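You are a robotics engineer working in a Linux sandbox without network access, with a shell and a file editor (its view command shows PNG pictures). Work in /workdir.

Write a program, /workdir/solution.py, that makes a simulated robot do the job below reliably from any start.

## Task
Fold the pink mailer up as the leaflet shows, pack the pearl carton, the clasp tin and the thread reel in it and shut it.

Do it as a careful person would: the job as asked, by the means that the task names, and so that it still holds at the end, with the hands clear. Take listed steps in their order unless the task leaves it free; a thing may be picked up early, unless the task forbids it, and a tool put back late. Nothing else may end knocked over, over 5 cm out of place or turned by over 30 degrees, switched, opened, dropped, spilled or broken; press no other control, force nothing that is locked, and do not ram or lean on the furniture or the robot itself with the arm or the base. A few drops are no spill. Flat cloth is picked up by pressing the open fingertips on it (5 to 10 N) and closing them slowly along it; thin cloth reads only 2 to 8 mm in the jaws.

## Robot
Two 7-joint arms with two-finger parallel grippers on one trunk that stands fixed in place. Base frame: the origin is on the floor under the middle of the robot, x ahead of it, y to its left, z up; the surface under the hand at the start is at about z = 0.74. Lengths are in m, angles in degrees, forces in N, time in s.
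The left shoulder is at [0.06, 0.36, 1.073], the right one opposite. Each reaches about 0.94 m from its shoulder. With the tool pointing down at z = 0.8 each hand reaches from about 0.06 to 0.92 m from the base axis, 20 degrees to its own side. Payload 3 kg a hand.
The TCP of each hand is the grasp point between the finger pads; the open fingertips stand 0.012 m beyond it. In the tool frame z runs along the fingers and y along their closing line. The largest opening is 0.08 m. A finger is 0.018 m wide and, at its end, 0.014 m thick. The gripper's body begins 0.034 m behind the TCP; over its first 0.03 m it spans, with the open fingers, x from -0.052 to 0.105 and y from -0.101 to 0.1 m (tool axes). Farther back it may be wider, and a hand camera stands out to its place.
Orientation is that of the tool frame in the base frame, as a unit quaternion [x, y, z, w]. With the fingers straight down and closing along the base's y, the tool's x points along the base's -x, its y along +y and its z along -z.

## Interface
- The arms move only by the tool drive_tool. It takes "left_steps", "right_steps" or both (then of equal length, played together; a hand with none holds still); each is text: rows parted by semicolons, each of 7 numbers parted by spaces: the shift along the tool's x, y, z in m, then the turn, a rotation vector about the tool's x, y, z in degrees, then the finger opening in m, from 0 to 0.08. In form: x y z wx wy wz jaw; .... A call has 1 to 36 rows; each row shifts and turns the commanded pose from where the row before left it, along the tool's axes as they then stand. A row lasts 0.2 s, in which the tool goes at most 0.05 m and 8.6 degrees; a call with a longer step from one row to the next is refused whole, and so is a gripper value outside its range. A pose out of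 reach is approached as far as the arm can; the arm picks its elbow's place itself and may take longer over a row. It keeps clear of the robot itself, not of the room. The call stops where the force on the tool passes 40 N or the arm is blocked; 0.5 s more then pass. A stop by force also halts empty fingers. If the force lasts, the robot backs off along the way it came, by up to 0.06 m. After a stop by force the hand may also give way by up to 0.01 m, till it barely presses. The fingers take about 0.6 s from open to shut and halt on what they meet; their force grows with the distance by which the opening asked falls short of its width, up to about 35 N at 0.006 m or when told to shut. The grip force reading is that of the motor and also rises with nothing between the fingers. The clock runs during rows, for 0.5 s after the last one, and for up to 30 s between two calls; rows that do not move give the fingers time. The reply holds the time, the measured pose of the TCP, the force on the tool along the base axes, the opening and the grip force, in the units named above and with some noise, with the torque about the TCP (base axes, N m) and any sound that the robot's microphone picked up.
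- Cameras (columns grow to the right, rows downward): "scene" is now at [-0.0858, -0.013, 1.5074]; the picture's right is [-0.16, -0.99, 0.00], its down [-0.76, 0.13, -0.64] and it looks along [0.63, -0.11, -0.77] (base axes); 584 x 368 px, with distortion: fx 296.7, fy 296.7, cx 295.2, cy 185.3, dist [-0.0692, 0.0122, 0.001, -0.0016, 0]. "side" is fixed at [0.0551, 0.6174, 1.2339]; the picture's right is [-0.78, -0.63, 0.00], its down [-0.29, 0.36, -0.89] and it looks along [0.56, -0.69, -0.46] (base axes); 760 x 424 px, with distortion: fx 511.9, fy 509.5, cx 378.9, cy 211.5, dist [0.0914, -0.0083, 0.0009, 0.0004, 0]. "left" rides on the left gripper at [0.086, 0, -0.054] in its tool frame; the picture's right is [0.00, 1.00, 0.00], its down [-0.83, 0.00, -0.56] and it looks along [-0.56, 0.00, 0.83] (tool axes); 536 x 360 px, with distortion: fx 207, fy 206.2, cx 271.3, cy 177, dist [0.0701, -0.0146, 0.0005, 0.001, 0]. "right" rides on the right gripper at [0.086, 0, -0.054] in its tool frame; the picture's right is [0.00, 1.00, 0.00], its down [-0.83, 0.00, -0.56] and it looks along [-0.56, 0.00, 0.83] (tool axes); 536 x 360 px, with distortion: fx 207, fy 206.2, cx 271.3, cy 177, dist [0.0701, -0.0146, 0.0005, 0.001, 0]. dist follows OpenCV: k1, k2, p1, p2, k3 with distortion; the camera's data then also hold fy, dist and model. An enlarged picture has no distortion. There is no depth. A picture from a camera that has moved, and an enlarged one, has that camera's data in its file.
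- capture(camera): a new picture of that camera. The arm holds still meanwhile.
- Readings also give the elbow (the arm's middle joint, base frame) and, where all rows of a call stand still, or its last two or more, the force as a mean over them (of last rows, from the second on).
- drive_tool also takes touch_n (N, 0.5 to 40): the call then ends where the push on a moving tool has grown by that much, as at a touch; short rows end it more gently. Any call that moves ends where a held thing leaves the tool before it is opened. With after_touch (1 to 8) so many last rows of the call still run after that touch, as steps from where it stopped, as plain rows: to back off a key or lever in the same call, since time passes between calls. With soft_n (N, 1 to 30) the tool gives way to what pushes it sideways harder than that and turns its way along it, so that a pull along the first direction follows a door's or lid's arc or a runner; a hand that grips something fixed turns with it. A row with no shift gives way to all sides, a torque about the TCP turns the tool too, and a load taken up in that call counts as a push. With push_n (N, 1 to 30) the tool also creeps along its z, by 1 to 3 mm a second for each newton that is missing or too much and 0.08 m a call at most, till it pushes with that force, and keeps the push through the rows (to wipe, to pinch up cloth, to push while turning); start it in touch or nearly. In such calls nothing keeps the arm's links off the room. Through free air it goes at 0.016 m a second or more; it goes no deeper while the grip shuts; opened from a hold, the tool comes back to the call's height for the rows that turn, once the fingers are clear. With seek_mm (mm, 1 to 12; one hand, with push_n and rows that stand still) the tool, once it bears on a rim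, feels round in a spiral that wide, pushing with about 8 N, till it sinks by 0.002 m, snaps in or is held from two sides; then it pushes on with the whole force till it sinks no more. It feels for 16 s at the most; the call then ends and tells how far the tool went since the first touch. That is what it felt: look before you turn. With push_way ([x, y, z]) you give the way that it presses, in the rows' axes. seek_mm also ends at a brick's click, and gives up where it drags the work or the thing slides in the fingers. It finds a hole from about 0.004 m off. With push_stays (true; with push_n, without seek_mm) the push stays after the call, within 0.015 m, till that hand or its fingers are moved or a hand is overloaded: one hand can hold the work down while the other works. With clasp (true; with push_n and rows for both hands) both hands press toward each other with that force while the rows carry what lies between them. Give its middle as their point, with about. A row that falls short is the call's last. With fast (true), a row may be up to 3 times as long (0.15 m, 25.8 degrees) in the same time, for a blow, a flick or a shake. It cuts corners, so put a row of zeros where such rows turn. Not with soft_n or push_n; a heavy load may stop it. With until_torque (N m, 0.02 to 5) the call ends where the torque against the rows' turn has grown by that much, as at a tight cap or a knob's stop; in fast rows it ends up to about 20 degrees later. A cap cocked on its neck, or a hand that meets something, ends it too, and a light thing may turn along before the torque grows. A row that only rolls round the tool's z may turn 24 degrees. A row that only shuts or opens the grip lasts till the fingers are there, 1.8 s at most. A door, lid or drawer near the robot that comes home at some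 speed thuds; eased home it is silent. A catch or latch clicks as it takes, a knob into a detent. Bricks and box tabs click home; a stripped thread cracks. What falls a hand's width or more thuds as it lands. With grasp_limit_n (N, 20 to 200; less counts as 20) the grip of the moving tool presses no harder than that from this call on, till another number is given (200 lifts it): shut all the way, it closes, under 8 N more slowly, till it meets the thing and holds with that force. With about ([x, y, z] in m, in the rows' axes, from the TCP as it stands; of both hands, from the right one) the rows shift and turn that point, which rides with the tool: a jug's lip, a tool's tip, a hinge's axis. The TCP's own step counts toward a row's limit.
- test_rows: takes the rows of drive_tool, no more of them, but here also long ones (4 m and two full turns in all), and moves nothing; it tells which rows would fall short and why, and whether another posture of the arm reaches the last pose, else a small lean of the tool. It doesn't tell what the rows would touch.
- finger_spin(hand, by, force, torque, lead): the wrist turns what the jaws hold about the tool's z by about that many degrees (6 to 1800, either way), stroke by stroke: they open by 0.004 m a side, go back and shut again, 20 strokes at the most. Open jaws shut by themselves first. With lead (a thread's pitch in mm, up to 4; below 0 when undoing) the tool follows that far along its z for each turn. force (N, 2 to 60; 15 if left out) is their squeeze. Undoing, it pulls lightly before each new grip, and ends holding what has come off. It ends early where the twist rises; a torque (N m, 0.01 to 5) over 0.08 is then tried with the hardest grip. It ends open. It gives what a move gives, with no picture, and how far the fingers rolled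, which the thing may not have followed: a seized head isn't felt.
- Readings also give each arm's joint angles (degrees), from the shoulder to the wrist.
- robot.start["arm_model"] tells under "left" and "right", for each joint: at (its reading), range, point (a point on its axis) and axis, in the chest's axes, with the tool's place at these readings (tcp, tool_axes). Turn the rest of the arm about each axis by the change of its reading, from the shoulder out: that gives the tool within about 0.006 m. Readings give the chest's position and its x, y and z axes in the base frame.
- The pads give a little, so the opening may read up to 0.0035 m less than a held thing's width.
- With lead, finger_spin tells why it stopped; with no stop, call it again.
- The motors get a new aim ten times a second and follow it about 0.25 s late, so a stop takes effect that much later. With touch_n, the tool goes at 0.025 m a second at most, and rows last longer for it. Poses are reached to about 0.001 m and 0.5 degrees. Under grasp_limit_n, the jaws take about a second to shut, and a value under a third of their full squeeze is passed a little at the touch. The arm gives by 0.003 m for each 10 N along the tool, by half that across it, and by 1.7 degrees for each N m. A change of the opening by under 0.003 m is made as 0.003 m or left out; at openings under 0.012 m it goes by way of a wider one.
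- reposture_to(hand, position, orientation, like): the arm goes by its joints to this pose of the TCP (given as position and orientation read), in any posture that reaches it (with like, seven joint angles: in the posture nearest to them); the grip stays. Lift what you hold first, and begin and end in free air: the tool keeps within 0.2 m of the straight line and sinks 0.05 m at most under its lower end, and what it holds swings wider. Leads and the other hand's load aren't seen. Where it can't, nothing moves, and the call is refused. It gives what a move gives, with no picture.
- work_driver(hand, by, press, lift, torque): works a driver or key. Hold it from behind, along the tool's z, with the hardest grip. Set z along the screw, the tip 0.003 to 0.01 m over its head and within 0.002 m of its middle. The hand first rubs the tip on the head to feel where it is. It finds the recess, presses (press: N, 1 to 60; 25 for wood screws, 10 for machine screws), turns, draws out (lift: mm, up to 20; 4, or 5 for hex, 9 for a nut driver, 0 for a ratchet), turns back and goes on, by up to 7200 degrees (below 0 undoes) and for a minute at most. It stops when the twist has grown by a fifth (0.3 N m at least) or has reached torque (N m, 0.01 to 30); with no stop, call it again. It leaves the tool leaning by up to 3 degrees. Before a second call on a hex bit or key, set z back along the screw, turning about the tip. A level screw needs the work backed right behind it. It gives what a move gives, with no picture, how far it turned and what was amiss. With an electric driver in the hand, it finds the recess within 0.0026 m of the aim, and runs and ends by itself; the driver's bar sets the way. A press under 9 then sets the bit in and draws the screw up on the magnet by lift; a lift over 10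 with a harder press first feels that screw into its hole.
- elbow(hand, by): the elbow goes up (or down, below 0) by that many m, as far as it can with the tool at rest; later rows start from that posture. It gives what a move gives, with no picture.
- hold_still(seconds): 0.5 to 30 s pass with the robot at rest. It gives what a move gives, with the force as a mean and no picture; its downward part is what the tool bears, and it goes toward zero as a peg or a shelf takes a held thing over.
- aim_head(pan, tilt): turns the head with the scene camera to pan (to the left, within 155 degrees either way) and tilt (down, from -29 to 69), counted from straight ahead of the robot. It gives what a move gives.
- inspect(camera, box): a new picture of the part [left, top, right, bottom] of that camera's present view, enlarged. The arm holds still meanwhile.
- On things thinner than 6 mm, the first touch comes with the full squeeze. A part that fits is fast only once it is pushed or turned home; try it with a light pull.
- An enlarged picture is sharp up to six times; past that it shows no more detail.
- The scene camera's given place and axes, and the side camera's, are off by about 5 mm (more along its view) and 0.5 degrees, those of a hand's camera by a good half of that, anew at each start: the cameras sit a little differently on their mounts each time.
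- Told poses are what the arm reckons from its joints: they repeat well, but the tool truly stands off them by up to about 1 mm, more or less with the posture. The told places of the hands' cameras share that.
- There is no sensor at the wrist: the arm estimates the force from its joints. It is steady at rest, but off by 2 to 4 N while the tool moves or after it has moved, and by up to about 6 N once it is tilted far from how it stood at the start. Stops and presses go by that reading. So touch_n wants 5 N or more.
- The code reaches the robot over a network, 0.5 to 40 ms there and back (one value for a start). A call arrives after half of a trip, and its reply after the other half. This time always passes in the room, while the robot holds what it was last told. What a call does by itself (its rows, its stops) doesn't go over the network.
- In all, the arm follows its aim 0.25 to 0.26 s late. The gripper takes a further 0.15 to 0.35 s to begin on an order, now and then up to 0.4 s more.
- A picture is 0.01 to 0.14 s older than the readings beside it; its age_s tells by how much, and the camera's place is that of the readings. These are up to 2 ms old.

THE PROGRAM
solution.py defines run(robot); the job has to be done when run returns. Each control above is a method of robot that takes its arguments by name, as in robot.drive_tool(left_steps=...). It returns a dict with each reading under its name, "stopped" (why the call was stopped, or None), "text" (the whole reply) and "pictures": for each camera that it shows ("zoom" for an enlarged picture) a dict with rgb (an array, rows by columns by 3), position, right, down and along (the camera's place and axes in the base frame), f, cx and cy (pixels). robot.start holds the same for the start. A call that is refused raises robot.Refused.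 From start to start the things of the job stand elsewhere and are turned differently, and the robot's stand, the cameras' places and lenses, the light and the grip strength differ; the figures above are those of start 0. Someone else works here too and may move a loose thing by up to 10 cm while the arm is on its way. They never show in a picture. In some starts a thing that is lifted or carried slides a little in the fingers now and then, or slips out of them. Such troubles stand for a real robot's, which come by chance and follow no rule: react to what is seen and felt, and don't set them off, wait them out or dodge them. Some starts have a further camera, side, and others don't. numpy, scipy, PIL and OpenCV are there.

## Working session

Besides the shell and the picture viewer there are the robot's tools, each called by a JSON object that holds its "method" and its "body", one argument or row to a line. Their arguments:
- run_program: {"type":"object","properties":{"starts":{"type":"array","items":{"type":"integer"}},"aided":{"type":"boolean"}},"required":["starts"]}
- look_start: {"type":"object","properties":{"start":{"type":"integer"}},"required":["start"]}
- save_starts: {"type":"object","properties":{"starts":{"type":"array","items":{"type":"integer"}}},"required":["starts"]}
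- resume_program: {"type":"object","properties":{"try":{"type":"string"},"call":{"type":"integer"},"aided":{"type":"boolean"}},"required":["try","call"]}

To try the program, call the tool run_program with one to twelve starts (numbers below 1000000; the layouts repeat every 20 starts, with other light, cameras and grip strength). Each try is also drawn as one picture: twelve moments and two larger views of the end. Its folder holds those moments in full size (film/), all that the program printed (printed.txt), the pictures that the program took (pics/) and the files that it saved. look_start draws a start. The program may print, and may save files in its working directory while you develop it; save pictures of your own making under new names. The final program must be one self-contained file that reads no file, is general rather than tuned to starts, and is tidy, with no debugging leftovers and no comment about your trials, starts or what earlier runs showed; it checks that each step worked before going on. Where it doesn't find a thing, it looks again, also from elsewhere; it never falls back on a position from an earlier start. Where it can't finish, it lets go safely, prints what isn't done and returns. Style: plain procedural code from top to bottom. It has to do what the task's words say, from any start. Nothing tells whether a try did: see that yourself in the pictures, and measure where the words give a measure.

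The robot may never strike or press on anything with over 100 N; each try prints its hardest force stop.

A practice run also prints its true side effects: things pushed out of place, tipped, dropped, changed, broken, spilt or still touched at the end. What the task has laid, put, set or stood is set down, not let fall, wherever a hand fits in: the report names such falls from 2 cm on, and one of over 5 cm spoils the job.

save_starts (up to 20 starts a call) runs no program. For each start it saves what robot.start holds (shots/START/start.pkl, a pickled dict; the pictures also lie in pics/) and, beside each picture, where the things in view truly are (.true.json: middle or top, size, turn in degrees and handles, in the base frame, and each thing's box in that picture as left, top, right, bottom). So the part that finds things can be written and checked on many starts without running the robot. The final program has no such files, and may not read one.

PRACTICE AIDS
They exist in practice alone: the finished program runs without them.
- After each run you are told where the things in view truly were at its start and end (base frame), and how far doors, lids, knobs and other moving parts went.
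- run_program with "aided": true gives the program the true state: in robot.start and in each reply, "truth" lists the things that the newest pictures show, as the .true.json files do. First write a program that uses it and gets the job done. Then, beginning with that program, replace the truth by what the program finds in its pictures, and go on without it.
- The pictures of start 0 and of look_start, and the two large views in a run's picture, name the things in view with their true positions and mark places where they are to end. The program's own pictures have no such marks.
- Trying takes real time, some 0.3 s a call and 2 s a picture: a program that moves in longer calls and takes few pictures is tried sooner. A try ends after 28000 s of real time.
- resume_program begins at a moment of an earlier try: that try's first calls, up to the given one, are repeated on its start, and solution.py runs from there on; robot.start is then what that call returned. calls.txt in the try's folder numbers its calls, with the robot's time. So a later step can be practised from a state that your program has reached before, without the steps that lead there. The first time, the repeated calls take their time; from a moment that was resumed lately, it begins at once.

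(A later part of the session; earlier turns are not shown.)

View /workdir/pics/a.png

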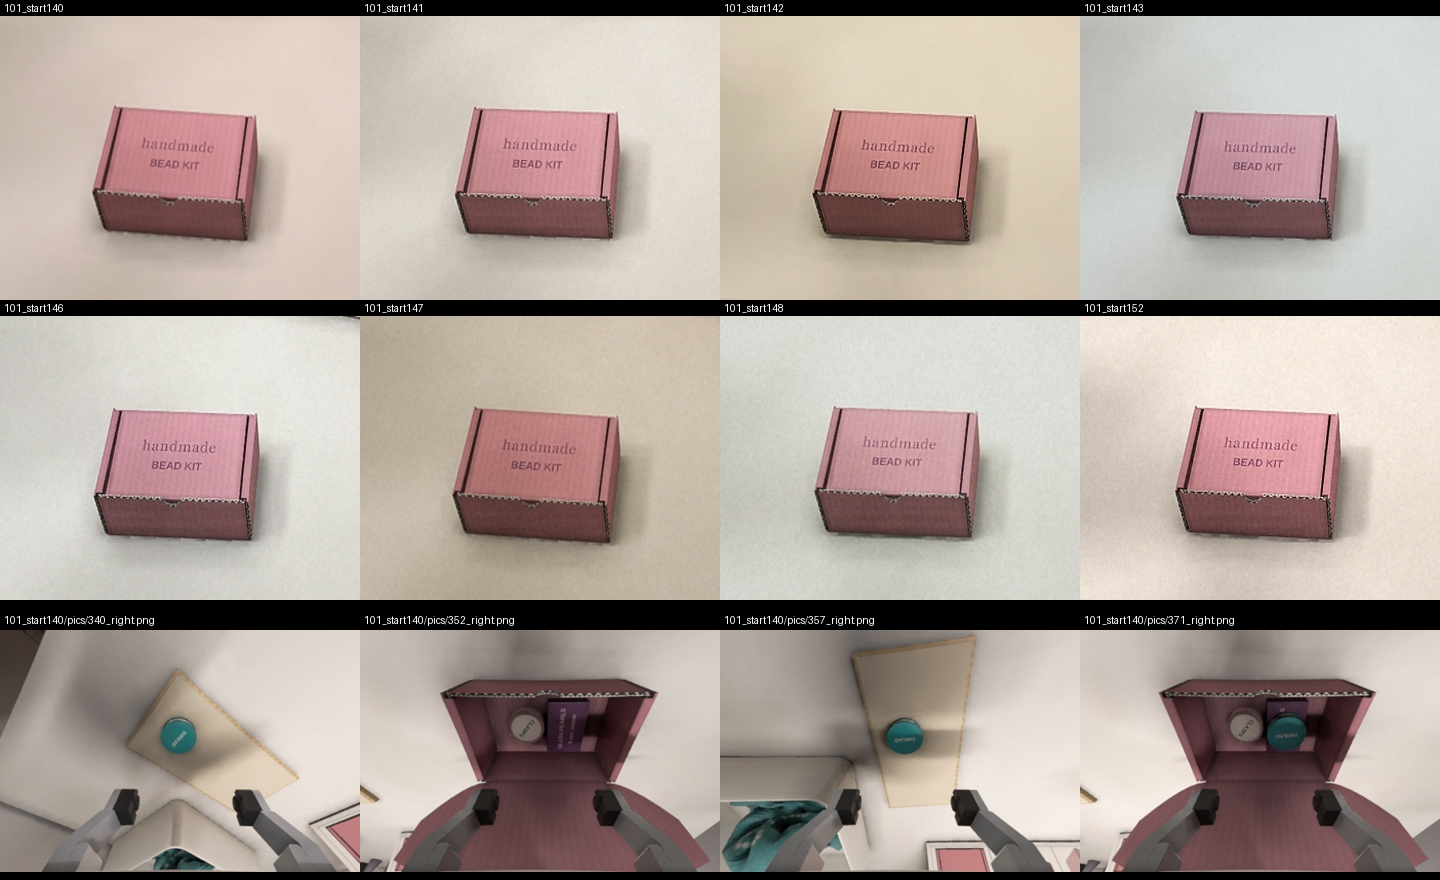

